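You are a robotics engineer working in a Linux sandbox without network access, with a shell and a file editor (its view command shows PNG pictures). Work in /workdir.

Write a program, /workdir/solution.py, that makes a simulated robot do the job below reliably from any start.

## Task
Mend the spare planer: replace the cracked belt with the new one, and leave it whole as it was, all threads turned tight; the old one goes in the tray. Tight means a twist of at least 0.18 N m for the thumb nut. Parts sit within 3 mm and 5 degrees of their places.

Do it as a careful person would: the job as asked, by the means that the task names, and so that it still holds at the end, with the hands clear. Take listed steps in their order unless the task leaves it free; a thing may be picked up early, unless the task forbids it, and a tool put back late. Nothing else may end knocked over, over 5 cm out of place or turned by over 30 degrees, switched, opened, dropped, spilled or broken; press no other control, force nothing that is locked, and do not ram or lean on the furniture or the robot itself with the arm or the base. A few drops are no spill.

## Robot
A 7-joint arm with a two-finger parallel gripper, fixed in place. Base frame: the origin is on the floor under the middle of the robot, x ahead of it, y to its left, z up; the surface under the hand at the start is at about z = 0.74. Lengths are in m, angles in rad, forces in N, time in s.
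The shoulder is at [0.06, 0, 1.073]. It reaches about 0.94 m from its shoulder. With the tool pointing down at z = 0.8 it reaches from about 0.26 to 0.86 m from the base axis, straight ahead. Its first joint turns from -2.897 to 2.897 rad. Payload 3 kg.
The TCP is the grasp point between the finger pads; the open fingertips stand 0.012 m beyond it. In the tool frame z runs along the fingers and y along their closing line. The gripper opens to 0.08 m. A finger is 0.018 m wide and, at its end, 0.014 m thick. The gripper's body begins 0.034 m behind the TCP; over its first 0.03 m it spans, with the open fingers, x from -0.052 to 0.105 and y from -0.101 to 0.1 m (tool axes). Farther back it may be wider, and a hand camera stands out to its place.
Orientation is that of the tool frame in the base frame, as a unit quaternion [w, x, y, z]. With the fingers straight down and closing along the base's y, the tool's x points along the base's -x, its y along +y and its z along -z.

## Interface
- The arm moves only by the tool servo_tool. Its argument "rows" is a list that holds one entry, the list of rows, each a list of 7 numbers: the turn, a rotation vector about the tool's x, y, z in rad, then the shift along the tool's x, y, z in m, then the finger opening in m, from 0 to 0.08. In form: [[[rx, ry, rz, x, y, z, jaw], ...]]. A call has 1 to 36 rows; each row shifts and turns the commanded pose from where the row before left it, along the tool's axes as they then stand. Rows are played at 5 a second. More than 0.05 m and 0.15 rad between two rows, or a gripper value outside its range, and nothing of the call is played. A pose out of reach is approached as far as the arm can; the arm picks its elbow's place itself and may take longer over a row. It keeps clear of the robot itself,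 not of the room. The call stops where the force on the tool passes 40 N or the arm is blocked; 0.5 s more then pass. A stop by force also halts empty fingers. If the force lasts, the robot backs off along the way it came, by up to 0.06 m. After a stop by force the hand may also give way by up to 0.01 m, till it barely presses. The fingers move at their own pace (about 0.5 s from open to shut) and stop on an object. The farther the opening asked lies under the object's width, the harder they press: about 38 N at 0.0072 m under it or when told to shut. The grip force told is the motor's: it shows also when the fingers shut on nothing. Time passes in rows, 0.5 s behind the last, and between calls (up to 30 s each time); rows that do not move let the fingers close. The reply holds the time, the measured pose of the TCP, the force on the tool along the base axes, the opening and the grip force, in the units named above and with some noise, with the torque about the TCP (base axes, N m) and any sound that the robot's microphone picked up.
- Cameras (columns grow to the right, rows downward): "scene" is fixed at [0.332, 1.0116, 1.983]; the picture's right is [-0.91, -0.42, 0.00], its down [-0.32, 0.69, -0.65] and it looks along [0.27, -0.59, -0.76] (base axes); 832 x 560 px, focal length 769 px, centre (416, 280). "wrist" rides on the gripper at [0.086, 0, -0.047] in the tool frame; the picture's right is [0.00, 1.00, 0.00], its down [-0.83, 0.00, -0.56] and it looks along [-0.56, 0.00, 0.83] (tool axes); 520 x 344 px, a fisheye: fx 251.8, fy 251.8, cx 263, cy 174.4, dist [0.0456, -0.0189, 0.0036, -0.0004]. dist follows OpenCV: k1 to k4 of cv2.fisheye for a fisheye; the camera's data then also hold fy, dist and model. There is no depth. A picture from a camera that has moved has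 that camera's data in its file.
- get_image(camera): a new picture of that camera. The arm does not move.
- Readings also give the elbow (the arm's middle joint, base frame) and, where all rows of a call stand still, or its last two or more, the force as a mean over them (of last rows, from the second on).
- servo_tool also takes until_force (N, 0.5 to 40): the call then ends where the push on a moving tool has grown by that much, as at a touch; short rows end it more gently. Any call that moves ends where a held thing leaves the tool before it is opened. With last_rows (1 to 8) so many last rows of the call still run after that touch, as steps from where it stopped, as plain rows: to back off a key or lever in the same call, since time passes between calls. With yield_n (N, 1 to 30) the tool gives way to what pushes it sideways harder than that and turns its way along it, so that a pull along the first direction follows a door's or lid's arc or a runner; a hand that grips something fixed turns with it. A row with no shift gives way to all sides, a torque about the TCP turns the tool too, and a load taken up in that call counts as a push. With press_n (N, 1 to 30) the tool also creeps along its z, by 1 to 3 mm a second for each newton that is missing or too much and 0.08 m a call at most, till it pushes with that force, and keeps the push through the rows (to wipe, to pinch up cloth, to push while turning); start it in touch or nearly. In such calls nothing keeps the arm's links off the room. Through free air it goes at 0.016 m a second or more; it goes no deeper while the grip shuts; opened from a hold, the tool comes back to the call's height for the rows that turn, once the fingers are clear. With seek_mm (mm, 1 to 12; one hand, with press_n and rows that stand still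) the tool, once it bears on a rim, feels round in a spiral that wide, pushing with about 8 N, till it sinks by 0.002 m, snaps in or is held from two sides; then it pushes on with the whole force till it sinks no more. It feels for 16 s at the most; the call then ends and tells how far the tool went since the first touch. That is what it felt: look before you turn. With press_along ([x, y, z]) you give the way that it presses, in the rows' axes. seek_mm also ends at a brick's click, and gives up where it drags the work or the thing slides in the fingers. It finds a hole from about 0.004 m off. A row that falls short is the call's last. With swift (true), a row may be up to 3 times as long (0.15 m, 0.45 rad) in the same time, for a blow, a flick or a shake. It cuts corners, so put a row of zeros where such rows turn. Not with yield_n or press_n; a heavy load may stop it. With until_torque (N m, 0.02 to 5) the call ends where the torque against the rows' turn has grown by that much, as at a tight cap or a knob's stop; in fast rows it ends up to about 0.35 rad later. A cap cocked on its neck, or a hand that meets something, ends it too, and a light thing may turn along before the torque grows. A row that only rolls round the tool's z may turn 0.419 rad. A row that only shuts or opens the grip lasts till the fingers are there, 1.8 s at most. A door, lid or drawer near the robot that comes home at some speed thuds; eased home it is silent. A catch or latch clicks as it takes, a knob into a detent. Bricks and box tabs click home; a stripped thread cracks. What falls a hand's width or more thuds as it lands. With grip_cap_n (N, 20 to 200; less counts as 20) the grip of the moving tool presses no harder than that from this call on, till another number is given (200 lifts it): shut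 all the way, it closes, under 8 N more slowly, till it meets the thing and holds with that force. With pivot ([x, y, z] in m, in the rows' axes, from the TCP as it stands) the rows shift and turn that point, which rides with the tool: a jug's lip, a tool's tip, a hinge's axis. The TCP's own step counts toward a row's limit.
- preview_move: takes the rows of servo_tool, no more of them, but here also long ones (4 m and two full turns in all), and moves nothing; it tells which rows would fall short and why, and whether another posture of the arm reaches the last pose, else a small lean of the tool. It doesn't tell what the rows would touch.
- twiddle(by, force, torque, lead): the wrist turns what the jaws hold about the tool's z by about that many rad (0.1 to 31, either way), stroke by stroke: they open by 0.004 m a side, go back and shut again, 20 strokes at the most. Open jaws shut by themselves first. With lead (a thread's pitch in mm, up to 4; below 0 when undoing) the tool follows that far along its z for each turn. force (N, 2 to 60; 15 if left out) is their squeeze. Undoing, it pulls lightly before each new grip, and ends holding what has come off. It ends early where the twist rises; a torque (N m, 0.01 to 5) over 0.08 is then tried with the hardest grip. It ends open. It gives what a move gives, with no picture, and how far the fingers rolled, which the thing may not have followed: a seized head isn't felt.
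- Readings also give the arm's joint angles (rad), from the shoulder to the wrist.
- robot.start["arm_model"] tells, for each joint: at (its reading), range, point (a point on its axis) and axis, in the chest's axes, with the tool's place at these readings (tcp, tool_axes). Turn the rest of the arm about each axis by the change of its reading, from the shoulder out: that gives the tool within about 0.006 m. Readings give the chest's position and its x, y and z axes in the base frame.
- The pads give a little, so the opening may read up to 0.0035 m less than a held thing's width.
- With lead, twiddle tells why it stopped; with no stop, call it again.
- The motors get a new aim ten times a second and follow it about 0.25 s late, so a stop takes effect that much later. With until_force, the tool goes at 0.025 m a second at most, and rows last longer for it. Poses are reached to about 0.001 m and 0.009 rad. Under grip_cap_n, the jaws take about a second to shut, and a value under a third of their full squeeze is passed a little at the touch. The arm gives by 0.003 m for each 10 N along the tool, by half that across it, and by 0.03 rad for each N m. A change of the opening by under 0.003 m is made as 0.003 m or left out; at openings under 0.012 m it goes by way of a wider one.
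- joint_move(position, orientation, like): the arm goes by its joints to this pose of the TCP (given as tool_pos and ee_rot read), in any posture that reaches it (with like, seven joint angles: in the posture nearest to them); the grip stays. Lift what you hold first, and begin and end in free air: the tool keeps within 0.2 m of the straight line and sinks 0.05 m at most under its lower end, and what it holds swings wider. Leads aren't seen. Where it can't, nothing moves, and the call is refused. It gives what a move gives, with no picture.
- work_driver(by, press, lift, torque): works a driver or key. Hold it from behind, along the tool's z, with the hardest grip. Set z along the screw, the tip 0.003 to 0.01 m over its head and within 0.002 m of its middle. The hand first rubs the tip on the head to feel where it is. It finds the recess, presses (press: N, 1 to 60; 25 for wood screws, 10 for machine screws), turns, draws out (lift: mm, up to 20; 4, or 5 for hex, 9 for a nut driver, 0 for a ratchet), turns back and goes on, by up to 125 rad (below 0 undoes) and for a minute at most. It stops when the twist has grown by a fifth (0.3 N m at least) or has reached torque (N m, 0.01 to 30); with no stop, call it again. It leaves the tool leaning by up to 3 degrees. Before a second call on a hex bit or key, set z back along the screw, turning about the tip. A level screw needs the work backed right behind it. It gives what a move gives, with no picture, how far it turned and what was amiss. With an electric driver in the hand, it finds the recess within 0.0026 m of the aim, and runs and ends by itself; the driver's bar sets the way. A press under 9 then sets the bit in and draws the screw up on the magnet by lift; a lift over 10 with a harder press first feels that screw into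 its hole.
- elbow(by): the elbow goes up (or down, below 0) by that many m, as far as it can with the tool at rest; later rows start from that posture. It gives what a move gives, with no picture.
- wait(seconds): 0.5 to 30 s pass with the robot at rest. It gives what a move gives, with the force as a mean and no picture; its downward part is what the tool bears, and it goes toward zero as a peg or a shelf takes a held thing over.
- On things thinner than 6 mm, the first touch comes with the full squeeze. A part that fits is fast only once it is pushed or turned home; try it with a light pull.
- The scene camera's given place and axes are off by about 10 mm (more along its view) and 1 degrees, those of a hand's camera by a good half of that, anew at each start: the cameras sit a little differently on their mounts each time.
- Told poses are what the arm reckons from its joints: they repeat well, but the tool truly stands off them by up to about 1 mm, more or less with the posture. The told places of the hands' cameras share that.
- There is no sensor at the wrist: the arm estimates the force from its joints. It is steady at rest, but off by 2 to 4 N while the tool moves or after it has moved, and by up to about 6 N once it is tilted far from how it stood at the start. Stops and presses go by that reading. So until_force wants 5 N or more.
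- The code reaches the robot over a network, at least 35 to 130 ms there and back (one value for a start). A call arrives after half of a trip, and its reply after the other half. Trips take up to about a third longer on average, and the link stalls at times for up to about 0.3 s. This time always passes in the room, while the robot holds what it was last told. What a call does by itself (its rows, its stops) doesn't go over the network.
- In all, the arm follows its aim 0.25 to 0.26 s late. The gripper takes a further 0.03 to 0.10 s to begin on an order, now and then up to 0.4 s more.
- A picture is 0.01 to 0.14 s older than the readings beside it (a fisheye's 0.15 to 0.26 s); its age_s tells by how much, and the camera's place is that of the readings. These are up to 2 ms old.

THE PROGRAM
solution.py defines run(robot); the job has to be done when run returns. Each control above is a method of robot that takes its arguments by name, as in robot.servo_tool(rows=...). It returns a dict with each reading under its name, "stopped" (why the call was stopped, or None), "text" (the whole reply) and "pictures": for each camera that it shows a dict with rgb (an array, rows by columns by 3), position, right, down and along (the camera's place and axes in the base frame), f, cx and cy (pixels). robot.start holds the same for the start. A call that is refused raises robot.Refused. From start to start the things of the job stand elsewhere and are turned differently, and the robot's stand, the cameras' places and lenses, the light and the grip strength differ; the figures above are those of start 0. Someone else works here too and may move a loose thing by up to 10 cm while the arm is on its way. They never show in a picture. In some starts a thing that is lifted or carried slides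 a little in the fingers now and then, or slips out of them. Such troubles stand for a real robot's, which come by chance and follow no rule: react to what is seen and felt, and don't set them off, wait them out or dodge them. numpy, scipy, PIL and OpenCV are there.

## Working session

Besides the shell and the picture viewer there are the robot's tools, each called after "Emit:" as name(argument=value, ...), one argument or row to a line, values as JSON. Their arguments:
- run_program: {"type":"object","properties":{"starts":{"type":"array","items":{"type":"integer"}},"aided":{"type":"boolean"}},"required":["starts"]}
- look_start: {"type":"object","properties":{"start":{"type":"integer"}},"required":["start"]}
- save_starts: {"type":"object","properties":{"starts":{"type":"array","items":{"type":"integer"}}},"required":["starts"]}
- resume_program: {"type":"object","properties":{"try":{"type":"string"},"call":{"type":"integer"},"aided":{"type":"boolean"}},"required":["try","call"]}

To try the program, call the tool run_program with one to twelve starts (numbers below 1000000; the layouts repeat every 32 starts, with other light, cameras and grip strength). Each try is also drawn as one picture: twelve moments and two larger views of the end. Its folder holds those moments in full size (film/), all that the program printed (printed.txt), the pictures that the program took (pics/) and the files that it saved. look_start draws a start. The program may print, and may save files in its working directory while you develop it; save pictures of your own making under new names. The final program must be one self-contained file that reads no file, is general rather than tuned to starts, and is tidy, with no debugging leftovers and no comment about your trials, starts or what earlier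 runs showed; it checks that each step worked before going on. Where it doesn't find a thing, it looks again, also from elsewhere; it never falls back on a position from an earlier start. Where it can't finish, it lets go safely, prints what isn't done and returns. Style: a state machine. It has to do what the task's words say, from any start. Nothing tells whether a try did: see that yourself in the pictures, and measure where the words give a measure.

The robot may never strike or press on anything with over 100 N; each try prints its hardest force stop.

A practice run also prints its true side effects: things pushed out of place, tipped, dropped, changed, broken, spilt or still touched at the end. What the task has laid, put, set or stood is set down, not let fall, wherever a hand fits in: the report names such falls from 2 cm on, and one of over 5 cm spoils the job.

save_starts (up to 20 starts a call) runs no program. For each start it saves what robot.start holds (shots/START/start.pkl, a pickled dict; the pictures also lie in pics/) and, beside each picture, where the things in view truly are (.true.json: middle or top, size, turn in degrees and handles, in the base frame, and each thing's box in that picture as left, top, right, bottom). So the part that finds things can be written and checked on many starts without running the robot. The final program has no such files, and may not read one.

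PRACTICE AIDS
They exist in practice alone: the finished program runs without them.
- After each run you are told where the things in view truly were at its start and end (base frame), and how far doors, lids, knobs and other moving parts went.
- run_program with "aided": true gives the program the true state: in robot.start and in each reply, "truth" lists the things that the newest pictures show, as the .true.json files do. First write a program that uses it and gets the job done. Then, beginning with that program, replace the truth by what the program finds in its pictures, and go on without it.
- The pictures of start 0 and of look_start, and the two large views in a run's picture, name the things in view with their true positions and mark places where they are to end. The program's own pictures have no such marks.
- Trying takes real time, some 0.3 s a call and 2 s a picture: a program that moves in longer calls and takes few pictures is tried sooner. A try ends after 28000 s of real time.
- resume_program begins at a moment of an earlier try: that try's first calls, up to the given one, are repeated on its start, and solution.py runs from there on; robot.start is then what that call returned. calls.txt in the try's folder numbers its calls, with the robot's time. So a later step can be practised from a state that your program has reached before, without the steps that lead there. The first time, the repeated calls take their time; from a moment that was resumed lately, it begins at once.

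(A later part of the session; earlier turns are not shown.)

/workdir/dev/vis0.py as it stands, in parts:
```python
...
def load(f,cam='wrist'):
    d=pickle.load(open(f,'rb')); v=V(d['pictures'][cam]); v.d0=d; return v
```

Emit:
run_program(
  starts=[59,60,61,62,63,64,65,66,67,68,69,70],
  aided=true,
)

```text
start 59: the program ran to its end; ended at 703 s after 234 calls; force stops 0; side effects: none; picture: runs/036_start59/film.png
truly, at the start (base frame, m): belt middle [0.335, 0.69, 0.746], turned -9.0 degrees; belt cover middle [0.505, 0.547, 0.908], turned -31.0 degrees; thumb nut middle [0.503, 0.548, 0.928], turned -45.0 degrees; service scrap top [0.727, 0.359, 0.744], turned -43.0 degrees
truly, at the end (base frame, m): belt cover middle [0.505, 0.547, 0.908], turned -31.0 degrees; thumb nut middle [0.502, 0.549, 0.928], turned 163.0 degrees; cracked belt middle [0.746, 0.347, 0.75], turned 45.0 degrees; service scrap top [0.728, 0.359, 0.744], turned -43.0 degrees; spare planer middle [0.549, 0.571, 0.846], turned -45.0 degrees
The planer has its new belt.

start 60: the program ran to its end; ended at 748 s after 261 calls; force stops 0; side effects: none; picture: runs/036_start60/film.png
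truly, at the start (base frame, m): belt middle [0.782, 0.079, 0.746], turned -148.0 degrees; belt cover middle [0.794, -0.12, 0.908], turned -76.0 degrees; thumb nut middle [0.793, -0.117, 0.928], turned -90.0 degrees; service scrap top [0.818, -0.41, 0.744], turned -88.0 degrees
truly, at the end (base frame, m): belt cover middle [0.794, -0.12, 0.908], turned -75.0 degrees; thumb nut middle [0.793, -0.117, 0.928], turned -132.0 degrees; cracked belt middle [0.799, -0.407, 0.75], turned 46.0 degrees; service scrap top [0.815, -0.407, 0.744], turned -88.0 degrees; spare planer middle [0.842, -0.134, 0.846], turned -90.0 degrees
The planer has its new belt.

start 61: the program ran to its end; ended at 763 s after 267 calls; force stops 0; side effects: none; picture: runs/036_start61/film.png
truly, at the start (base frame, m): belt middle [0.687, 0.209, 0.746], turned -108.0 degrees; belt cover middle [0.794, 0.03, 0.908], turned -76.0 degrees; thumb nut middle [0.793, 0.033, 0.928], turned -90.0 degrees; service scrap top [0.818, -0.26, 0.744], turned -88.0 degrees
truly, at the end (base frame, m): belt cover middle [0.793, 0.029, 0.908], turned -76.0 degrees; thumb nut middle [0.792, 0.032, 0.928], turned 123.0 degrees; cracked belt middle [0.811, -0.258, 0.75], turned 45.0 degrees; service scrap top [0.818, -0.26, 0.744], turned -88.0 degrees; spare planer middle [0.841, 0.014, 0.846], turned -90.0 degrees
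Trouble in "lay the belt cover aside": the part has slipped out of the fingers
The planer has its new belt.

start 62: the program ran to its end; ended at 880 s after 337 calls; force stops 0; side effects: none; picture: runs/036_start62/film.png
truly, at the start (base frame, m): belt middle [0.799, 0.139, 0.746], turned -106.0 degrees; belt cover middle [0.744, -0.12, 0.908], turned -76.0 degrees; thumb nut middle [0.743, -0.117, 0.928], turned -90.0 degrees; service scrap top [0.768, -0.41, 0.744], turned -88.0 degrees
truly, at the end (base frame, m): belt cover middle [0.743, -0.121, 0.908], turned -76.0 degrees; thumb nut middle [0.742, -0.118, 0.928], turned 137.0 degrees; cracked belt middle [0.75, -0.42, 0.75], turned 31.0 degrees; service scrap top [0.768, -0.41, 0.744], turned -88.0 degrees; spare planer middle [0.791, -0.135, 0.846], turned -90.0 degrees
Trouble in "lay the belt cover aside": the part has slipped out of the fingers
Trouble in "take the belt cover": the fingers came down on something at the belt cover
The planer has its new belt.

start 63: the program ran to its end; ended at 796 s after 262 calls; force stops 0; side effects: none; picture: runs/036_start63/film.png
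truly, at the start (base frame, m): belt middle [0.812, 0.457, 0.746], turned -137.0 degrees; belt cover middle [0.744, 0.13, 0.908], turned -76.0 degrees; thumb nut middle [0.743, 0.133, 0.928], turned -90.0 degrees; service scrap top [0.768, -0.16, 0.744], turned -88.0 degrees
truly, at the end (base frame, m): belt cover middle [0.743, 0.129, 0.908], turned -76.0 degrees; thumb nut middle [0.742, 0.132, 0.928], turned -14.0 degrees; cracked belt middle [0.771, -0.18, 0.75], turned 1.0 degrees; service scrap top [0.768, -0.16, 0.744], turned -88.0 degrees; spare planer middle [0.791, 0.115, 0.846], turned -90.0 degrees
The planer has its new belt.

start 64: the program ran to its end; ended at 701 s after 236 calls; force stops 0; side effects: none; picture: runs/036_start64/film.png
truly, at the start (base frame, m): belt middle [0.705, 0.337, 0.746], turned 142.0 degrees; belt cover middle [0.694, 0.03, 0.908], turned -76.0 degrees; thumb nut middle [0.693, 0.033, 0.928], turned -90.0 degrees; service scrap top [0.718, -0.26, 0.744], turned -88.0 degrees; spare planer middle [0.742, 0.015, 0.846], turned -90.0 degrees
truly, at the end (base frame, m): belt cover middle [0.693, 0.029, 0.908], turned -75.0 degrees; thumb nut middle [0.692, 0.032, 0.928], turned 123.0 degrees; cracked belt middle [0.713, -0.282, 0.75], turned 0.0 degrees; service scrap top [0.719, -0.26, 0.744], turned -88.0 degrees; spare planer middle [0.741, 0.014, 0.846], turned -90.0 degrees
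The planer has its new belt.

start 65: the program ran to its end; ended at 889 s after 357 calls; force stops 0; side effects: none; picture: runs/036_start65/film.png
truly, at the start (base frame, m): belt middle [0.797, 0.268, 0.746], turned -174.0 degrees; belt cover middle [0.744, 0.03, 0.908], turned -76.0 degrees; thumb nut middle [0.743, 0.033, 0.928], turned -90.0 degrees; service scrap top [0.768, -0.26, 0.744], turned -88.0 degrees
truly, at the end (base frame, m): belt cover middle [0.743, 0.031, 0.908], turned -76.0 degrees; thumb nut middle [0.742, 0.034, 0.928], turned -134.0 degrees; cracked belt middle [0.771, -0.28, 0.75], turned 2.0 degrees; service scrap top [0.768, -0.26, 0.744], turned -88.0 degrees; spare planer middle [0.792, 0.017, 0.846], turned -90.0 degrees
Trouble in "lay the thumb nut aside": the part has slipped out of the fingers
Trouble in "take off the belt cover": the part has slipped out of the fingers
Trouble in "take the belt cover": the fingers came down on something at the belt cover
Trouble in "put the thumb nut on its stud": the part has slipped out of the fingers
The planer has its new belt.

start 66: the program ran to its end; ended at 1031 s after 430 calls; force stops 1, the hardest at 84 N; side effects: none; picture: runs/036_start66/film.png
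truly, at the start (base frame, m): belt middle [0.393, 0.8, 0.746], turned -90.0 degrees; belt cover middle [0.505, 0.547, 0.908], turned -31.0 degrees; thumb nut middle [0.502, 0.548, 0.928], turned -45.0 degrees; service scrap top [0.727, 0.359, 0.744], turned -43.0 degrees; spare planer middle [0.549, 0.571, 0.846], turned -45.0 degrees
truly, at the end (base frame, m): belt cover middle [0.505, 0.548, 0.908], turned -31.0 degrees; thumb nut middle [0.502, 0.549, 0.928], turned -125.0 degrees; cracked belt middle [0.742, 0.348, 0.75], turned 48.0 degrees; service scrap top [0.727, 0.359, 0.744], turned -43.0 degrees; spare planer middle [0.549, 0.571, 0.846], turned -45.0 degrees
Trouble in "put the thumb nut on its stud": the part has slipped out of the fingers
Trouble in "take the thumb nut": the fingers came down on something at the thumb nut
Trouble in "take the thumb nut": the arm was stopped on its way: stopped in row 23: the force on the tool passed its limit at 84 N (the readings are from after the stop); the commanded pose is now the measured one
Trouble in "take the thumb nut": the fingers came down on something at the thumb nut
The planer has its new belt.

start 67: the program ran to its end; ended at 714 s after 235 calls; force stops 0; side effects: none; picture: runs/036_start67/film.png
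truly, at the start (base frame, m): belt middle [0.827, 0.174, 0.746], turned -18.0 degrees; belt cover middle [0.744, -0.07, 0.908], turned -76.0 degrees; thumb nut middle [0.743, -0.067, 0.928], turned -90.0 degrees; service scrap top [0.768, -0.36, 0.744], turned -88.0 degrees
truly, at the end (base frame, m): belt cover middle [0.743, -0.07, 0.908], turned -76.0 degrees; thumb nut middle [0.742, -0.067, 0.928], turned 45.0 degrees; cracked belt middle [0.761, -0.38, 0.75], turned 2.0 degrees; service scrap top [0.768, -0.36, 0.744], turned -88.0 degrees; spare planer middle [0.791, -0.085, 0.846], turned -90.0 degrees
The planer has its new belt.

start 68: the program ran to its end; ended at 854 s after 351 calls; force stops 0; side effects: none; picture: runs/036_start68/film.png
truly, at the start (base frame, m): belt middle [0.51, 0.622, 0.746], turned -150.0 degrees; belt cover middle [0.646, 0.476, 0.908], turned -31.0 degrees; thumb nut middle [0.644, 0.478, 0.928], turned -45.0 degrees; service scrap top [0.868, 0.288, 0.744], turned -43.0 degrees
truly, at the end (base frame, m): belt cover middle [0.646, 0.478, 0.908], turned -31.0 degrees; thumb nut middle [0.643, 0.48, 0.928], turned 165.0 degrees; cracked belt middle [0.85, 0.274, 0.75], turned 92.0 degrees; service scrap top [0.861, 0.287, 0.744], turned -43.0 degrees; spare planer middle [0.69, 0.502, 0.846], turned -45.0 degrees
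Trouble in "take the new belt": the part has slipped out of the fingers
Trouble in "put the new belt on the pulleys": the new belt has moved in the fingers
Trouble in "put the new belt on the pulleys": the new belt has moved in the fingers
The planer has its new belt.

start 69: the program ran to its end; ended at 749 s after 261 calls; force stops 0; side effects: none; picture: runs/036_start69/film.png
truly, at the start (base frame, m): belt middle [0.409, 0.642, 0.746], turned -72.0 degrees; belt cover middle [0.576, 0.476, 0.908], turned -31.0 degrees; thumb nut middle [0.573, 0.478, 0.928], turned -45.0 degrees; service scrap top [0.798, 0.288, 0.744], turned -43.0 degrees
truly, at the end (base frame, m): belt cover middle [0.575, 0.476, 0.908], turned -30.0 degrees; thumb nut middle [0.572, 0.477, 0.928], turned 167.0 degrees; cracked belt middle [0.814, 0.279, 0.75], turned 49.0 degrees; service scrap top [0.798, 0.289, 0.744], turned -43.0 degrees; spare planer middle [0.619, 0.5, 0.846], turned -45.0 degrees
The planer has its new belt.

start 70: the program ran to its end; ended at 761 s after 264 calls; force stops 0; side effects: none; picture: runs/036_start70/film.png
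truly, at the start (base frame, m): belt middle [0.781, 0.205, 0.746], turned 125.0 degrees; belt cover middle [0.794, -0.02, 0.908], turned -76.0 degrees; thumb nut middle [0.793, -0.017, 0.928], turned -90.0 degrees; service scrap top [0.818, -0.31, 0.744], turned -88.0 degrees
truly, at the end (base frame, m): belt cover middle [0.795, -0.021, 0.908], turned -75.0 degrees; thumb nut middle [0.794, -0.018, 0.928], turned 119.0 degrees; cracked belt middle [0.801, -0.316, 0.75], turned 31.0 degrees; service scrap top [0.818, -0.31, 0.744], turned -88.0 degrees; spare planer middle [0.843, -0.035, 0.846], turned -89.0 degrees
The planer has its new belt.
```

```bash
cd /workdir; grep -n "=== " runs/036_start66/log.txt | tail -12; awk '/=== start_nut/{f=1} f' runs/036_start66/log.txt | cut -c1-230 | head -150
```

```text
140:=== take_new_belt (call 142, cpu 13)
174:=== fit_new_belt (call 179, cpu 19)
195:=== take_cover (call 199, cpu 20)
206:=== fit_cover (call 209, cpu 20)
226:=== take_nut (call 228, cpu 20)
280:=== start_nut (call 285, cpu 26)
284:=== take_nut (call 287, cpu 26)
312:=== take_nut (call 317, cpu 34)
333:=== take_nut (call 341, cpu 39)
347:=== take_nut (call 353, cpu 39)
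409:=== start_nut (call 407, cpu 45)
418:=== tighten_nut (call 413, cpu 45)
=== start_nut (call 285, cpu 26)
  #286 servo 14  t=611.5 p=[0.4642, 0.507, 0.9634] F=[0.9, 0.4, 0.6] w=0.0 q3=0.51 q7=0.27 heard: thud stopped in row 10: the held thing left the tool; the commanded pose is now the measured one
! put_on: the part has slipped out of the fingers
  #287 servo 5  t=613.2 p=[0.4638, 0.5069, 1.003] F=[0.8, -0.1, -1.2] w=0.0 q3=0.53 q7=0.25
=== take_nut (call 287, cpu 26)
  #288 servo 12  t=616.2 p=[0.4272, 0.5227, 0.953] F=[0.7, -1.0, 2.0] w=0.0 q3=0.34 q7=1.49
  #290 pic [('belt', [0.505, 0.547, 0.907], -32.0, 0), ('belt cover', [0.505, 0.547, 0.908], -31.0, 0), ('thumb nut', [0.45, 0.491, 0.747], -61.0, 0), ('cracked belt', [0.742, 0.348, 0.75], 48.0, 0)]
  #291 servo 12  t=620.6 p=[0.4391, 0.4759, 0.9394] F=[0.5, -0.3, 1.7] w=0.0 q3=0.53 q7=0.17
  #293 pic [('belt', [0.505, 0.547, 0.907], -32.0, 0), ('belt cover', [0.505, 0.547, 0.908], -31.0, 0), ('thumb nut', [0.45, 0.491, 0.747], -61.0, 0), ('cracked belt', [0.742, 0.348, 0.75], 48.0, 0)]
  #294 servo 12  t=624.9 p=[0.4887, 0.4754, 0.9396] F=[0.7, 1.1, 2.2] w=0.0 q3=0.72 q7=-1.10
  #296 pic [('belt', [0.505, 0.547, 0.907], -32.0, 0), ('belt cover', [0.505, 0.547, 0.908], -31.0, 0), ('thumb nut', [0.45, 0.491, 0.747], -61.0, 0), ('cracked belt', [0.742, 0.348, 0.75], 48.0, 0)]
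  #297 servo 3  t=629.3 p=[0.4593, 0.4785, 0.9279] F=[0.4, 0.1, 1.6] w=0.0 q3=0.73 q7=-1.06
  #299 pic [('belt', [0.505, 0.547, 0.907], -32.0, 0), ('belt cover', [0.505, 0.547, 0.908], -31.0, 0), ('thumb nut', [0.45, 0.491, 0.747], -61.0, 0)]
  #300 servo 13  t=633.8 p=[0.4398, 0.4785, 0.8962] F=[0.8, 0.2, 2.2] w=0.0 q3=0.49 q7=0.20
  #302 pic [('belt', [0.505, 0.547, 0.907], -32.0, 0), ('belt cover', [0.505, 0.547, 0.908], -31.0, 0), ('thumb nut', [0.45, 0.491, 0.747], -61.0, 0), ('cracked belt', [0.742, 0.348, 0.75], 48.0, 0)]
  #303 servo 12  t=638.2 p=[0.435, 0.4978, 0.928] F=[2.0, 0.2, 0.0] w=0.0 q3=0.29 q7=1.44
  #305 pic [('belt', [0.505, 0.547, 0.907], -32.0, 0), ('belt cover', [0.505, 0.547, 0.908], -31.0, 0), ('thumb nut', [0.45, 0.491, 0.747], -61.0, 0)]
> search_round ('thumb nut', 305, array([-57.,  -3.]), '[449.7 491.6 740.4 yaw 140.9 tilt 0.1]', 0.83)
> locate ('thumb nut', '[449.8 491.6 740.0 yaw 93.6 tilt 0.0]', False, 'TRUTH off [0 1 0] tilt 0 in cradle [-78  -4   7]')
! choose: there is no way for the hand to get there
> choose ('[438.1 494.6 767.4 yaw 45.0 lean [ 22.6 -22.6]]', 0.473, 2.1170107212763707)
  #307 servo 14  t=649.1 p=[0.4388, 0.4946, 0.8274] F=[2.4, -0.1, 2.2] w=0.0 q3=-0.53 q7=1.38
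  #309 pic [('belt', [0.505, 0.547, 0.907], -32.0, 0), ('belt cover', [0.505, 0.547, 0.908], -31.0, 0), ('thumb nut', [0.45, 0.491, 0.747], -61.0, 0), ('cracked belt', [0.742, 0.348, 0.75], 48.0, 0)]
> review ('thumb nut', '[450.3 492.4 740.0 yaw 93.6 tilt 0.0]', 0.86, 'TRUTH off [0 1 0] tilt 0 in cradle [-78  -4   7]')
  #310 servo 4  t=651.9 p=[0.4386, 0.4954, 0.7954] F=[2.2, -0.5, 2.5] w=0.0 q3=-0.64 q7=1.34
  #311 servo 7 {'until_force': 8} t=654.3 p=[0.4382, 0.4951, 0.7707] F=[1.9, 0.0, 1.9] w=0.0 q3=-0.68 q7=1.36 stopped in row 7: the force on the tool changed by as much as was asked; the commanded pose now lies on the row's line, 
  #312 servo 1  t=655.1 p=[0.4383, 0.495, 0.7707] F=[2.0, -0.1, 1.9] w=0.0 q3=-0.68 q7=1.36
  #313 servo 3  t=656.4 p=[0.4379, 0.4952, 0.7985] F=[2.5, 0.0, 0.2] w=0.0 q3=-0.62 q7=1.37
  #314 servo 5  t=658.1 p=[0.4379, 0.4947, 0.8383] F=[2.8, -0.2, 1.3] w=0.0 q3=-0.41 q7=1.35
  #315 elbow  {'by': 0.3} t=659.7 p=[0.4383, 0.4948, 0.8382] F=[3.4, 0.3, 1.9] w=0.0 q3=-0.39 q7=0.92 out of reach, approached as far as the arm can: row 1
  #316 servo 15  t=663.4 p=[0.4382, 0.4937, 1.1201] F=[1.5, -1.0, 0.5] w=0.0 q3=0.24 q7=0.26
  #317 joint  {'position': [0.3336559404852377, 0.35722881495918, 1.12], 'orientation': [0.0, -0.4426486687038508, 0.8966951299604055, 0.0], 'like': [0.9171006782791278, -0.3, 0, 2.2, 0, 1.3, 0]} t=665.2 p=[0.3334, 0.3568, 1.1198]
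=== take_nut (call 317, cpu 34)
  #318 servo 14  t=668.7 p=[0.4745, 0.4601, 0.9395] F=[0.3, 0.8, 1.9] w=0.0 q3=0.10 q7=-1.34
  #320 pic [('belt', [0.505, 0.547, 0.907], -32.0, 0), ('belt cover', [0.505, 0.547, 0.908], -31.0, 0), ('thumb nut', [0.45, 0.491, 0.747], -61.0, 0), ('cracked belt', [0.742, 0.348, 0.75], 48.0, 0)]
  #321 servo 11  t=672.8 p=[0.4254, 0.4609, 0.9401] F=[2.6, 0.9, 2.1] w=0.0 q3=-0.07 q7=-0.02
  #323 pic [('belt', [0.505, 0.547, 0.907], -32.0, 0), ('belt cover', [0.505, 0.547, 0.908], -31.0, 0), ('thumb nut', [0.45, 0.491, 0.747], -61.0, 0), ('cracked belt', [0.742, 0.348, 0.75], 48.0, 0)]
  #324 servo 11  t=676.9 p=[0.4135, 0.5087, 0.9402] F=[0.6, 0.3, 0.0] w=0.0 q3=-0.20 q7=1.31
  #326 pic [('belt', [0.505, 0.547, 0.907], -32.0, 0), ('belt cover', [0.505, 0.547, 0.908], -31.0, 0), ('thumb nut', [0.45, 0.491, 0.747], -61.0, 0)]
  #327 servo 3  t=681.4 p=[0.4348, 0.498, 0.9278] F=[0.9, 0.6, 1.3] w=0.0 q3=-0.23 q7=1.25
  #329 pic [('belt', [0.505, 0.547, 0.907], -32.0, 0), ('belt cover', [0.505, 0.547, 0.908], -31.0, 0), ('thumb nut', [0.45, 0.491, 0.747], -61.0, 0)]
  #330 servo 13  t=685.9 p=[0.4395, 0.4794, 0.8957] F=[0.8, -0.5, 2.2] w=0.0 q3=-0.01 q7=-0.01
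  #332 pic [('belt', [0.505, 0.547, 0.907], -32.0, 0), ('belt cover', [0.505, 0.547, 0.908], -31.0, 0), ('thumb nut', [0.45, 0.491, 0.747], -61.0, 0), ('cracked belt', [0.742, 0.348, 0.75], 48.0, 0)]
  #333 servo 12  t=690.3 p=[0.4584, 0.4787, 0.9277] F=[0.4, 0.2, 1.4] w=0.0 q3=0.17 q7=-1.27
  #335 pic [('belt', [0.505, 0.547, 0.907], -32.0, 0), ('belt cover', [0.505, 0.547, 0.908], -31.0, 0), ('thumb nut', [0.45, 0.491, 0.747], -61.0, 0)]
> search_round ('thumb nut', 335, array([-77.,  -4.]), '[449.5 491.5 740.8 yaw 7.1 tilt 0.7]', 0.82)
> locate ('thumb nut', '[449.5 491.6 740.0 yaw -154.4 tilt 0.0]', False, 'TRUTH off [-1  1  0] tilt 0 in cradle [-78  -4   7]')
> choose ('[449.5 491.6 757.7 yaw 235.6 lean [ 40.4 -27.7]]', 0.481, 7.28253600173709)
  #337 servo 23  t=701.6 p=[0.4483, 0.4926, 0.8306] F=[0.7, -0.3, 2.9] w=0.0446 q3=1.02 q7=-1.42 stops so far: 1, the hardest at 84 N stopped in row 23: the force on the tool passed its limit at 84 N (the readings are from after t
  #338 servo 5  t=703.2 p=[0.4487, 0.4921, 0.8701] F=[1.5, 0.1, 2.1] w=0.0446 q3=1.06 q7=-1.44 stops so far: 1, the hardest at 84 N
  #339 elbow  {'by': 0.3} t=704.9 p=[0.4488, 0.4925, 0.8704] F=[1.5, 0.6, 2.7] w=0.0446 q3=0.64 q7=-0.75 out of reach, approached as far as the arm can: row 1 stops so far: 1, the hardest at 84 N
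  #340 servo 13  t=708.1 p=[0.4488, 0.4922, 1.1202] F=[2.5, -0.2, 1.2] w=0.0446 q3=-0.53 q7=-0.67 stops so far: 1, the hardest at 84 N
  #341 joint  {'position': [0.3389376172903825, 0.3531201009010449, 1.12], 'orientation': [0.0, -0.4359693958545683, 0.899961491330714, 0.0], 'like': [0.9022302973732299, -0.3, 0, 2.2, 0, 1.3, 0]} t=712.4 p=[0.3389, 0.3529, 1.1202
=== take_nut (call 341, cpu 39)
> choose ('[449.5 491.6 757.7 yaw 235.6 lean [ 40.4 -27.7]]', 0.481, 7.28253600173709)
  #343 servo 32  t=723.0 p=[0.4493, 0.4915, 0.8187] F=[2.0, -0.7, 2.1] w=0.0446 q3=-1.96 q7=-1.80 stops so far: 1, the hardest at 84 N
  #344 wait  {'seconds': 0.5} t=724.1 p=[0.4493, 0.4915, 0.8187] F=[2.6, -0.6, 2.6] w=0.0446 q3=-1.96 q7=-1.80 stops so far: 1, the hardest at 84 N
  #345 pic [('belt', [0.505, 0.547, 0.907], -32.0, 0), ('belt cover', [0.505, 0.547, 0.908], -31.0, 0), ('thumb nut', [0.45, 0.491, 0.747], -61.0, 0)]
> review ('thumb nut', '[449.9 491.8 740.0 yaw -154.4 tilt 0.0]', 1.0, 'TRUTH off [0 1 0] tilt 0 in cradle [-78  -4   7]')
  #346 servo 4  t=725.7 p=[0.4493, 0.4914, 0.7858] F=[2.5, 0.2, 3.2] w=0.0446 q3=-2.01 q7=-1.77 stops so far: 1, the hardest at 84 N
  #347 servo 8 {'until_force': 8} t=727.1 p=[0.4492, 0.4919, 0.7811] F=[1.4, -0.5, 1.7] w=0.0446 q3=-2.02 q7=-1.76 stops so far: 1, the hardest at 84 N stopped in row 4: the force on the tool changed by as much as was asked; the c
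  #348 servo 1  t=728.0 p=[0.4492, 0.4919, 0.7811] F=[1.0, -0.1, 1.0] w=0.0444 q3=-2.02 q7=-1.76 stops so far: 1, the hardest at 84 N
  #349 servo 3  t=730.0 p=[0.4497, 0.4914, 0.8079] F=[2.0, -0.7, 1.8] w=0.0446 q3=-1.98 q7=-1.78 stops so far: 1, the hardest at 84 N
  #350 servo 5  t=731.6 p=[0.4493, 0.4921, 0.8476] F=[2.3, 0.0, 1.2] w=0.0446 q3=-1.93 q7=-1.80 stops so far: 1, the hardest at 84 N
  #351 elbow  {'by': 0.3} t=732.8 p=[0.4496, 0.4921, 0.8475] F=[1.5, 0.1, 3.0] w=0.0446 q3=-2.04 q7=-1.55 out of reach, approached as far as the arm can: row 1 stops so far: 1, the hardest at 84 N
  #352 servo 14  t=736.3 p=[0.4494, 0.4916, 1.1206] F=[2.0, 0.9, 1.7] w=0.0446 q3=-1.49 q7=-2.20 stops so far: 1, the hardest at 84 N
  #353 joint  {'position': [0.3394118852315214, 0.3527449480734871, 1.12], 'orientation': [0.0, -0.43536461700826584, 0.9002542142402035, 0.0], 'like': [0.9008865054672291, -0.3, 0, 2.2, 0, 1.3, 0]} t=740.0 p=[0.3399, 0.3526, 1.12
=== take_nut (call 353, cpu 39)
  #354 servo 13  t=743.3 p=[0.4132, 0.5084, 0.9534] F=[0.3, 0.9, 2.1] w=0.0446 q3=0.17 q7=1.42 stops so far: 1, the hardest at 84 N
  #355 wait  {'seconds': 0.5} t=744.4 p=[0.4131, 0.508, 0.9534] F=[0.3, 0.8, 1.7] w=0.0446 q3=0.17 q7=1.42 stops so far: 1, the hardest at 84 N
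  #356 pic [('belt', [0.505, 0.547, 0.907], -32.0, 0), ('belt cover', [0.505, 0.547, 0.908], -31.0, 0), ('thumb nut', [0.45, 0.491, 0.747], -61.0, 0), ('cracked belt', [0.742, 0.348, 0.75], 48.0, 0)]
  #357 servo 12  t=747.6 p=[0.4249, 0.4599, 0.9401] F=[2.6, 2.0, 1.0] w=0.0446 q3=0.34 q7=0.09 stops so far: 1, the hardest at 84 N
  #358 wait  {'seconds': 0.5} t=748.8 p=[0.4249, 0.46, 0.9402] F=[2.6, 2.0, 1.1] w=0.0446 q3=0.34 q7=0.09 stops so far: 1, the hardest at 84 N
  #359 pic [('belt', [0.505, 0.547, 0.907], -32.0, 0), ('belt cover', [0.505, 0.547, 0.908], -31.0, 0), ('thumb nut', [0.45, 0.491, 0.747], -61.0, 0), ('cracked belt', [0.742, 0.348, 0.75], 48.0, 0)]
  #360 servo 11  t=751.8 p=[0.4739, 0.4594, 0.9394] F=[-0.7, 0.9, 2.7] w=0.0446 q3=0.50 q7=-1.21 stops so far: 1, the hardest at 84 N
  #361 wait  {'seconds': 0.5} t=752.9 p=[0.4739, 0.4593, 0.9397] F=[-0.6, 1.4, 2.6] w=0.0446 q3=0.49 q7=-1.21 stops so far: 1, the hardest at 84 N
  #362 pic [('belt', [0.505, 0.547, 0.907], -32.0, 0), ('belt cover', [0.505, 0.547, 0.908], -31.0, 0), ('thumb nut', [0.45, 0.491, 0.747], -61.0, 0), ('cracked belt', [0.742, 0.348, 0.75], 48.0, 0)]
  #363 servo 4  t=756.3 p=[0.4593, 0.4792, 0.9535] F=[0.5, 0.7, 1.4] w=0.0446 q3=0.51 q7=-1.17 stops so far: 1, the hardest at 84 N
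  #364 wait  {'seconds': 0.5} t=757.4 p=[0.4594, 0.4792, 0.9536] F=[0.6, 0.6, 1.4] w=0.0446 q3=0.51 q7=-1.17 stops so far: 1, the hardest at 84 N
  #365 pic [('belt', [0.505, 0.547, 0.907], -32.0, 0), ('belt cover', [0.505, 0.547, 0.908], -31.0, 0), ('thumb nut', [0.45, 0.491, 0.747], -61.0, 0)]
  #366 servo 12  t=760.6 p=[0.4395, 0.4793, 0.8962] F=[1.0, -0.6, 0.6] w=0.0446 q3=0.30 q7=0.12 stops so far: 1, the hardest at 84 N
  #367 wait  {'seconds': 0.5} t=761.8 p=[0.4395, 0.4792, 0.8959] F=[1.0, -0.7, 0.6] w=0.0446 q3=0.30 q7=0.12 stops so far: 1, the hardest at 84 N
  #368 pic [('belt', [0.505, 0.547, 0.907], -32.0, 0), ('belt cover', [0.505, 0.547, 0.908], -31.0, 0), ('thumb nut', [0.45, 0.491, 0.747], -61.0, 0), ('cracked belt', [0.742, 0.348, 0.75], 48.0, 0)]
  #369 servo 12  t=765.1 p=[0.4351, 0.4987, 0.9529] F=[0.1, 0.2, 1.2] w=0.0446 q3=0.13 q7=1.38 stops so far: 1, the hardest at 84 N
  #370 wait  {'seconds': 0.5} t=766.2 p=[0.4352, 0.4986, 0.9529] F=[0.2, 0.2, 1.4] w=0.0446 q3=0.13 q7=1.37 stops so far: 1, the hardest at 84 N
  #371 pic [('belt', [0.505, 0.547, 0.907], -32.0, 0), ('belt cover', [0.505, 0.547, 0.908], -31.0, 0), ('thumb nut', [0.45, 0.491, 0.747], -61.0, 0), ('cracked belt', [0.742, 0.348, 0.75], 48.0, 0)]
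> search_round ('thumb nut', 371, array([-78.,  -4.]), '[449.8 491.4 740.5 yaw 31.8 tilt 1.4]', 0.84)
> locate ('thumb nut', '[449.7 491.6 740.0 yaw -137.8 tilt 0.0]', False, 'TRUTH off [0 1 0] tilt 0 in cradle [-78  -4   7]')
> choose ('[449.7 491.6 757.7 yaw 222.2 lean [ 32.9 -36.3]]', 0.479, 7.28253600173709)
  #373 servo 36  t=777.3 p=[0.4492, 0.4926, 0.9435] F=[1.5, -0.3, 3.9] w=0.0446 q3=0.08 q7=-0.70 stops so far: 1, the hardest at 84 N
  #374 servo 6  t=779.2 p=[0.4488, 0.4917, 0.8175] F=[2.0, 0.1, 2.7] w=0.0446 q3=0.25 q7=-0.52 stops so far: 1, the hardest at 84 N
  #375 wait  {'seconds': 0.5} t=780.3 p=[0.4485, 0.4916, 0.8173] F=[1.9, 0.1, 2.4] w=0.0446 q3=0.24 q7=-0.52 stops so far: 1, the hardest at 84 N
  #376 pic [('belt', [0.505, 0.547, 0.907], -32.0, 0), ('belt cover', [0.505, 0.547, 0.908], -31.0, 0), ('thumb nut', [0.45, 0.491, 0.747], -61.0, 0), ('cracked belt', [0.742, 0.348, 0.75], 48.0, 0)]
> review ('thumb nut', '[450.4 492.1 740.0 yaw -137.8 tilt 0.0]', 1.0, 'TRUTH off [0 1 0] tilt 0 in cradle [-78  -4   7]')
  #377 servo 4  t=782.0 p=[0.4493, 0.4927, 0.7851] F=[2.9, -0.1, 3.2] w=0.0446 q3=0.24 q7=-0.47 stops so far: 1, the hardest at 84 N
  #378 servo 7 {'until_force': 8} t=784.0 p=[0.4508, 0.4922, 0.7579] F=[2.5, 0.4, 3.0] w=0.0446 q3=0.25 q7=-0.46 stops so far: 1, the hardest at 84 N
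  #379 servo 1 {'grip_cap_n': 20} t=786.3 p=[0.4507, 0.4923, 0.7582] F=[2.2, 0.5, 2.9] w=0.0237 q3=0.25 q7=-0.46 stops so far: 1, the hardest at 84 N
  #380 servo 1 {'grip_cap_n': 200} t=787.7 p=[0.4507, 0.4923, 0.7582] F=[2.2, 0.6, 2.9] w=0.0235 q3=0.25 q7=-0.46 stops so far: 1, the hardest at 84 N
  #381 servo 6  t=789.5 p=[0.4508, 0.4918, 0.7776] F=[1.6, 0.0, 1.4] w=0.0235 q3=0.24 q7=-0.47 stops so far: 1, the hardest at 84 N
  #382 servo 2  t=790.6 p=[0.4503, 0.4922, 0.7928] F=[1.4, -0.1, 0.5] w=0.0235 q3=0.24 q7=-0.49 stops so far: 1, the hardest at 84 N
> choose ('[392.9 425.7 757.7 yaw 225.1 lean [ 34.7 -34.6]]', 0.407, '')
  #384 servo 10  t=793.6 p=[0.3926, 0.4253, 0.797] F=[2.1, -0.6, 2.6] w=0.0235 q3=0.30 q7=-0.31 stops so far: 1, the hardest at 84 N
  #385 wait  {'seconds': 0.5} t=794.8 p=[0.3928, 0.4254, 0.7973] F=[2.1, -0.4, 2.4] w=0.0235 q3=0.30 q7=-0.31 stops so far: 1, the hardest at 84 N
  #386 pic [('belt', [0.505, 0.547, 0.907], -32.0, 0), ('belt cover', [0.505, 0.547, 0.908], -31.0, 0), ('thumb nut', [0.392, 0.425, 0.787], -69.0, 1), ('cracked belt', [0.742, 0.348, 0.75], 48.0, 0)]
> inspect ('thumb nut', 'tool on part', '[0.2 -0.0 17.8 yaw 0.0 lean [ 0.  50.4]]', 'part', '[392.6 425.2 779.5 yaw -135.0 tilt 1.4]', 0.56)
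> choose ('[393.0 425.7 757.9 yaw 225.1 lean [ 34.7 -34.6]]', 0.407, '')
  #388 servo 1  t=796.1 p=[0.3929, 0.4254, 0.798] F=[1.9, -0.3, 1.8] w=0.0235 q3=0.30 q7=-0.31 stops so far: 1, the hardest at 84 N
  #389 servo 3  t=797.3 p=[0.3932, 0.4262, 0.7784] F=[1.8, -1.0, 2.7] w=0.0235 q3=0.34 q7=-0.34 stops so far: 1, the hardest at 84 N
  #390 servo 6 {'until_force': 6} t=799.1 p=[0.3936, 0.4259, 0.7577] F=[2.3, -0.2, 6.5] w=0.0235 q3=0.42 q7=-0.41 stops so far: 1, the hardest at 84 N
  #391 servo 1  t=800.2 p=[0.3934, 0.4259, 0.757] F=[2.7, 0.1, 3.4] w=0.0444 q3=0.41 q7=-0.41 stops so far: 1, the hardest at 84 N
  #392 wait  {'seconds': 0.5} t=801.4 p=[0.3935, 0.4259, 0.757] F=[2.6, 0.1, 3.4] w=0.0444 q3=0.41 q7=-0.41 stops so far: 1, the hardest at 84 N
  #393 pic [('belt', [0.505, 0.547, 0.907], -32.0, 0), ('belt cover', [0.505, 0.547, 0.908], -31.0, 0), ('thumb nut', [0.392, 0.425, 0.747], -69.0, 0), ('cracked belt', [0.742, 0.348, 0.75], 48.0, 0)]
> clings ('thumb nut', False)
  #394 servo 5  t=803.2 p=[0.3827, 0.4144, 0.7696] F=[2.6, -0.1, 1.4] w=0.0444 q3=0.43 q7=-0.39 stops so far: 1, the hardest at 84 N
  #395 servo 5  t=804.8 p=[0.3613, 0.3933, 0.7957] F=[2.3, 0.7, 0.9] w=0.0444 q3=0.46 q7=-0.35 stops so far: 1, the hardest at 84 N
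  #396 wait  {'seconds': 0.5} t=806.0 p=[0.3614, 0.3934, 0.7958] F=[2.3, 0.8, 1.0] w=0.0444 q3=0.46 q7=-0.35 stops so far: 1, the hardest at 84 N
  #397 pic [('belt', [0.505, 0.547, 0.907], -32.0, 0), ('belt cover', [0.505, 0.547, 0.908], -31.0, 0), ('thumb nut', [0.392, 0.425, 0.747], -69.0, 0), ('cracked belt', [0.742, 0.348, 0.75], 48.0, 0)]
> review ('thumb nut', '[393.3 426.5 740.0 yaw -135.0 tilt 0.0]', 0.96, 'TRUTH off [1 2 0] tilt 0 in cradle [-166  -10    7]')
> choose ('[393.3 426.5 755.0 yaw 75.0 lean [ 0. -0.]]', 0.467, 5.6578121441118645e-06)
  #399 servo 24  t=811.8 p=[0.3926, 0.4267, 0.8149] F=[0.2, -0.1, 0.5] w=0.0444 q3=0.61 q7=0.00 stops so far: 1, the hardest at 84 N
  #400 wait  {'seconds': 0.5} t=813.0 p=[0.393, 0.4267, 0.815] F=[0.1, -0.2, 0.4] w=0.0444 q3=0.61 q7=-0.00 stops so far: 1, the hardest at 84 N
  #401 pic [('belt', [0.505, 0.547, 0.907], -32.0, 0), ('belt cover', [0.505, 0.547, 0.908], -31.0, 0), ('thumb nut', [0.392, 0.425, 0.747], -69.0, 0), ('cracked belt', [0.742, 0.348, 0.75], 48.0, 0)]
> review ('thumb nut', '[392.2 425.2 740.0 yaw -135.0 tilt 0.0]', 1.0, 'TRUTH off [0 0 0] tilt 0 in cradle [-166  -10    7]')
  #402 servo 4  t=814.6 p=[0.392, 0.4249, 0.7826] F=[1.3, 1.0, 0.4] w=0.0444 q3=0.54 q7=0.04 stops so far: 1, the hardest at 84 N
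  #403 servo 7 {'until_force': 8} t=816.6 p=[0.3925, 0.4253, 0.7542] F=[2.0, 0.3, 0.9] w=0.0444 q3=0.48 q7=0.08 stops so far: 1, the hardest at 84 N
  #404 servo 1 {'grip_cap_n': 20} t=818.5 p=[0.3924, 0.4254, 0.7543] F=[1.8, 0.3, 0.9] w=0.0253 q3=0.48 q7=0.08 stops so far: 1, the hardest at 84 N
  #405 servo 1 {'grip_cap_n': 200} t=819.9 p=[0.3924, 0.4254, 0.7543] F=[1.8, 0.2, 0.8] w=0.0248 q3=0.48 q7=0.08 stops so far: 1, the hardest at 84 N
  #406 servo 6  t=821.7 p=[0.392, 0.4251, 0.7751] F=[1.2, 0.9, -0.6] w=0.0248 q3=0.52 q7=0.05 stops so far: 1, the hardest at 84 N
  #407 servo 2  t=822.7 p=[0.3924, 0.4245, 0.7898] F=[1.0, 0.2, 0.5] w=0.0248 q3=0.55 q7=0.03 stops so far: 1, the hardest at 84 N
=== start_nut (call 407, cpu 45)
  #408 servo 14  t=826.2 p=[0.5024, 0.55, 0.9741] F=[0.1, 0.5, -0.3] w=0.0248 q3=0.57 q7=0.31 stops so far: 1, the hardest at 84 N
  #409 wait  {'seconds': 0.5} t=827.4 p=[0.5021, 0.5503, 0.9742] F=[0.1, 0.5, -0.4] w=0.0248 q3=0.57 q7=0.31 stops so far: 1, the hardest at 84 N
  #410 pic [('belt', [0.505, 0.547, 0.907], -32.0, 0), ('belt cover', [0.505, 0.547, 0.908], -31.0, 0), ('thumb nut', [0.502, 0.55, 0.967], -99.0, 0), ('cracked belt', [0.742, 0.348, 0.75], 48.0, 0)]
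> inspect ('thumb nut', 'tool on part', '[-0.0 -0.0 14.8 yaw -150.0 lean [-0.1  0.1]]', 'part', '[502.1 550.3 959.4 yaw -164.7 tilt 0.2]', 0.52)
  #411 servo 5  t=829.2 p=[0.5025, 0.5504, 0.9533] F=[0.3, 0.7, 1.1] w=0.0248 q3=0.56 q7=0.33 stops so far: 1, the hardest at 84 N
  #412 servo 10 {'until_force': 6} t=831.9 p=[0.5035, 0.5499, 0.9419] F=[0.3, 0.7, 2.1] w=0.0237 q3=0.55 q7=0.33 stops so far: 1, the hardest at 84 N stopped in row 10: the force on the tool changed by as much as was asked; the co
  #413 servo 5 {'press_n': 6, 'seek_mm': 3} t=836.4 p=[0.5034, 0.5502, 0.9419] F=[1.9, 2.6, 0.7] w=0.0237 q3=0.55 q7=0.32 the tool went since the first touch: [-0.0001, 0.0003, 0.0] stops so far: 1, the hardest at 84 N stopped in 
> put_on ('thumb nut', 6.1)
=== tighten_nut (call 413, cpu 45)
  #414 twidd  {'by': 31, 'force': 30, 'torque': 0.35, 'lead': 1.0} t=897.5 p=[0.5028, 0.5496, 0.9401] F=[0.8, 0.2, 1.5] w=0.0375 q3=0.04 q7=1.72 stops so far: 1, the hardest at 84 N fingers rolled: 17.279 strokes: 7
  #415 twidd  {'by': 31, 'force': 30, 'torque': 0.35, 'lead': 1.0} t=957.3 p=[0.5031, 0.5487, 0.9377] F=[0.6, 1.5, 0.8] w=0.0375 q3=-0.02 q7=1.87 stops so far: 1, the hardest at 84 N fingers rolled: 15.882 strokes: 6
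  #416 twidd  {'by': 31, 'force': 30, 'torque': 0.35, 'lead': 1.0} t=992.3 p=[0.5023, 0.549, 0.9369] F=[1.4, 0.0, 0.7] w=0.0377 q3=0.37 q7=-0.31 stops so far: 1, the hardest at 84 N fingers rolled: 4.782 strokes: 4 stopped: the tw
  #417 twidd  {'by': 2, 'force': 30, 'torque': 0.35, 'lead': 1.0} t=1008.7 p=[0.5027, 0.5493, 0.9369] F=[0.3, -0.1, 0.7] w=0.0373 q3=0.02 q7=1.57 stops so far: 1, the hardest at 84 N fingers rolled: 2.007 strokes: 3
  #418 servo 1  t=1009.8 p=[0.5027, 0.5492, 0.9369] F=[0.4, 0.0, 0.7] w=0.0453 q3=0.02 q7=1.57 stops so far: 1, the hardest at 84 N
  #419 servo 9  t=1012.3 p=[0.5027, 0.5495, 0.9366] F=[1.3, 0.4, 1.2] w=0.0453 q3=0.19 q7=0.64 stops so far: 1, the hardest at 84 N
  #420 servo 7  t=1014.4 p=[0.5033, 0.5489, 0.9967] F=[1.3, 0.2, 0.4] w=0.0453 q3=0.20 q7=0.63 stops so far: 1, the hardest at 84 N
  #421 servo 9  t=1017.6 p=[0.5193, 0.5393, 0.9804] F=[0.9, -0.1, 1.3] w=0.0453 q3=0.06 q7=1.42 stops so far: 1, the hardest at 84 N
  #422 wait  {'seconds': 0.5} t=1018.7 p=[0.5194, 0.5393, 0.9805] F=[1.0, -0.1, 1.3] w=0.0453 q3=0.06 q7=1.42 stops so far: 1, the hardest at 84 N
  #423 pic [('belt', [0.505, 0.548, 0.907], -31.0, 0), ('belt cover', [0.505, 0.548, 0.908], -31.0, 0), ('thumb nut', [0.502, 0.549, 0.928], -125.0, 0), ('cracked belt', [0.742, 0.348, 0.75], 48.0, 0)]
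  #424 servo 14  t=1023.1 p=[0.5024, 0.5489, 0.981] F=[0.7, 0.2, 0.4] w=0.0453 q3=0.32 q7=-0.03 stops so far: 1, the hardest at 84 N
```

View /workdir/runs/036_start66/film.png

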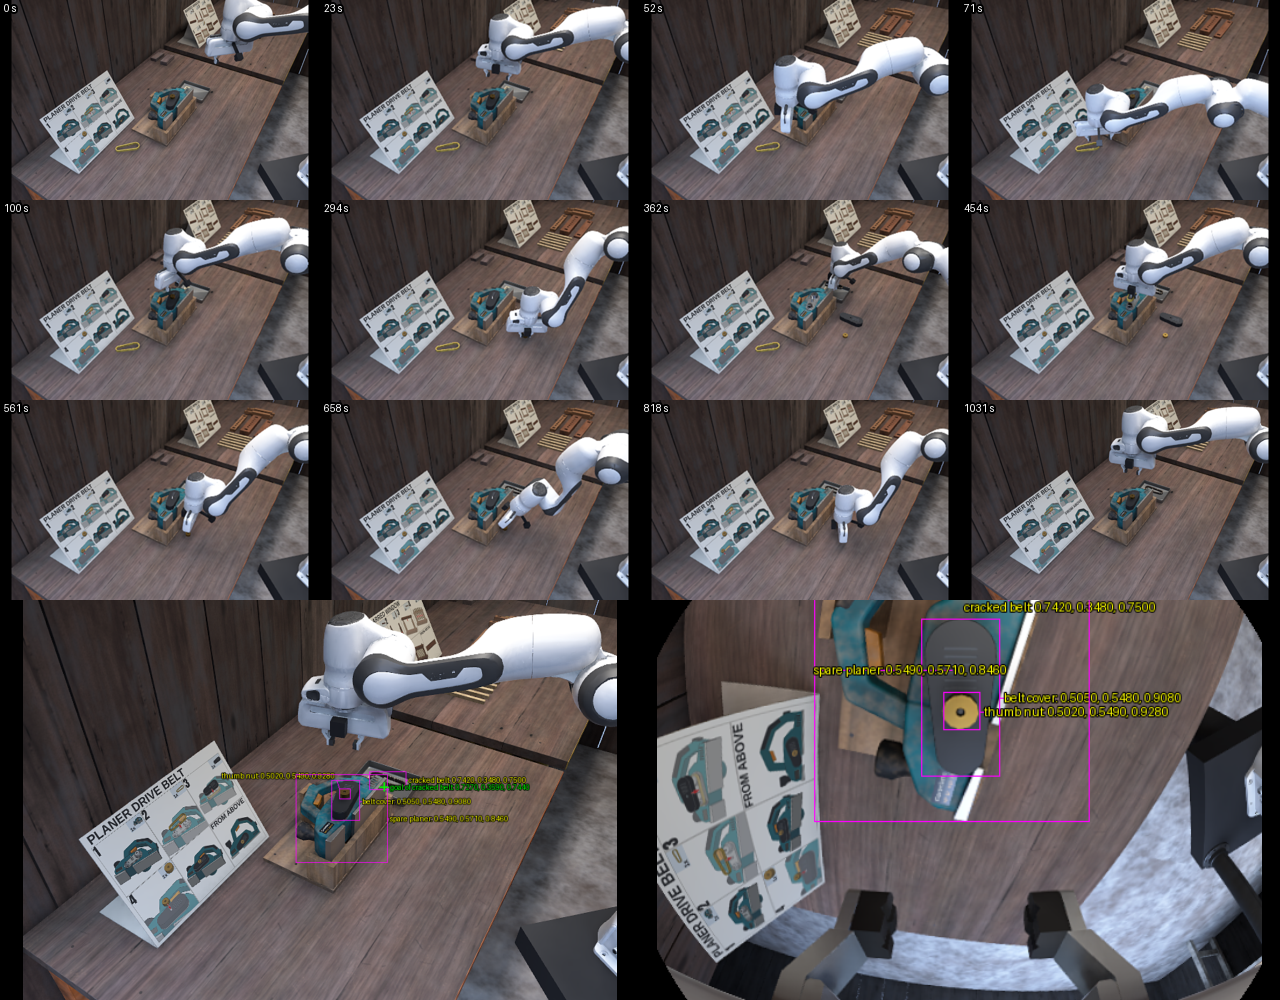

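```bash
cd /workdir && sed -n '330,348p' runs/036_start66/calls.txt | cut -c1-200; cp solution.py dev/last_dev.py; cat > solution.py <<'EOF'
import numpy as np, pickle
from PIL import Image
def run(robot):
    s = robot.start
    print({k: s[k] for k in ('tool_pos', 'ee_rot', 'joint angles', 'elbow', 'force', 'ft_torque', 'text')})
    r = robot.get_image(camera='scene')
    Image.fromarray(np.asarray(r['pictures']['scene']['rgb'], np.uint8)).save('my_scene.png')
    r = robot.get_image(camera='wrist')
    Image.fromarray(np.asarray(r['pictures']['wrist']['rgb'], np.uint8)).save('my_wrist.png')
EOF
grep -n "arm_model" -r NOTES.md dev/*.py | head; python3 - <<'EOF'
import pickle,glob
s=pickle.load(open(sorted(glob.glob('/workdir/shots/*/start.pkl'))[0],'rb'))
print(s['arm_model'])
EOF
```

```text
330 685.9 s servo_tool
331 687.1 s wait
332 687.2 s get_image
333 690.3 s servo_tool
334 691.4 s wait
335 691.5 s get_image
336 694.7 s preview_move
337 701.6 s servo_tool
338 703.2 s servo_tool
339 704.9 s elbow
340 708.1 s servo_tool
341 712.4 s joint_move
342 712.9 s preview_move
343 723.0 s servo_tool
344 724.1 s wait
345 724.2 s get_image
346 725.7 s servo_tool
347 727.1 s servo_tool
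348 728.0 s servo_tool
dev/last_dev.py:903:        low, high = self.robot.start['arm_model']['range'][6]
dev/t_insp.py:2:exec(open('dev/t_holds.py').read().replace("start=dict(","start=dict(arm_model=dict(range=[[-3.6,2.07]]*7),").split("if __name__")[0])
{'at': [-0.52011, -0.49375, -0.21014, 2.29301, -0.10105, 1.33448, -0.68068], 'range': [[-2.86234, 2.86234], [-1.72788, 1.72788], [-2.86234, 2.86234], [0.10472, 3.03687], [-2.86234, 2.86234], [-0.57596, 3.12414], [-3.64774, 2.07694]], 'point': [[0.06, 0.0, 0.0], [0.06, 0.0, 0.0], [-0.07, 0.0744, 0.2783], [-0.0169, 0.0242, 0.3165], [0.2826, -0.2297, 0.3063], [0.2826, -0.2297, 0.3063], [0.351, -0.2851, 0.1993]], 'axis': [[0.0, 0.0, 1.0], [0.497, 0.8677, 0.0], [-0.4113, 0.2356, 0.8805], [0.6455, 0.7573, 0.0989], [0.7547, -0.6128, -0.2343], [0.6305, 0.7762, 0.0009], [0.0005, 0.0007, -1.0]], 'slides': [False, False, False, False, False, False, False], 'tcp': [0.351, -0.2851, 0.0993], 'tool_axes': [[-1.0, 0.0015, -0.0005], [0.0015, 1.0, 0.0007], [0.0005, 0.0007, -1.0]]}
```

Emit:
resume_program(
  try="036_start66",
  call=337,
  aided=true,
)

```text
start 66: the program ran to its end; ended at 702 s after 2 calls; force stops 1, the hardest at 84 N; side effects: none; picture: runs/037_start66/film.png
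truly, at the start (base frame, m): belt middle [0.393, 0.8, 0.746], turned -90.0 degrees; belt cover middle [0.505, 0.547, 0.908], turned -31.0 degrees; thumb nut middle [0.502, 0.548, 0.928], turned -45.0 degrees; service scrap top [0.727, 0.359, 0.744], turned -43.0 degrees; spare planer middle [0.549, 0.571, 0.846], turned -45.0 degrees
truly, at the end (base frame, m): belt cover middle [0.505, 0.547, 0.908], turned -31.0 degrees; thumb nut middle [0.45, 0.491, 0.747], turned -61.0 degrees; cracked belt middle [0.742, 0.348, 0.75], turned 48.0 degrees; spare planer middle [0.55, 0.571, 0.846], turned -45.0 degrees; tray middle [0.727, 0.359, 0.755], turned -43.0 degrees
{'tool_pos': [0.4484, 0.4927, 0.8304], 'ee_rot': [-0.194, 0.805, 0.424, 0.367], 'joint angles': [-0.209, 1.026, 1.025, 2.061, -2.566, 0.461, -1.419], 'elbow': [0.361, 0.0082, 1.2001], 'force': [0.7, -0.3, 2.9], 'ft_torque': [-0.31, 0.17, 0.28], 'text': "time_s: 701.6\ntool_pos: [0.4484, 0.4927, 0.8304]\nee_rot: [-0.194, 0.805, 0.424, 0.367]\nforce: [0.7, -0.3, 2.9]\nft_torque: [-0.31, 0.17, 0.28]\nopening: 0.0446\nfinger_force: 0.0\njoint angles: [-0.209, 1.026, 1.025, 2.061, -2.566, 0.461, -1.419]\nelbow: [0.361, 0.0082, 1.2001]\njoints allow a turn about the tool's z of: [4.189, -2.967]\nchest position: [-0.0, 0.0, 1.0731]\nchest axes: [[1.0, 0.0, 0.0], [0.0, 1.0, 0.0], [0.0, 0.0, 1.0]]\nstops so far: 1, the hardest at 84 N\nstopped in row 23: the force on the tool passed its limit at 84 N (the readings are from after the stop); the commanded pose is now the measured one"}
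```

```bash
cd /workdir && ls runs/037_start66 runs/037_start66/pics | head -30 && head -3 solution.py
```

```text
runs/037_start66:
calls.txt
film
film.png
my_scene.png
my_wrist.png
pics
printed.txt
solution.py

runs/037_start66/pics:
374_scene.json
374_scene.png
375_wrist.json
375_wrist.png
import numpy as np, pickle
from PIL import Image
def run(robot):
```

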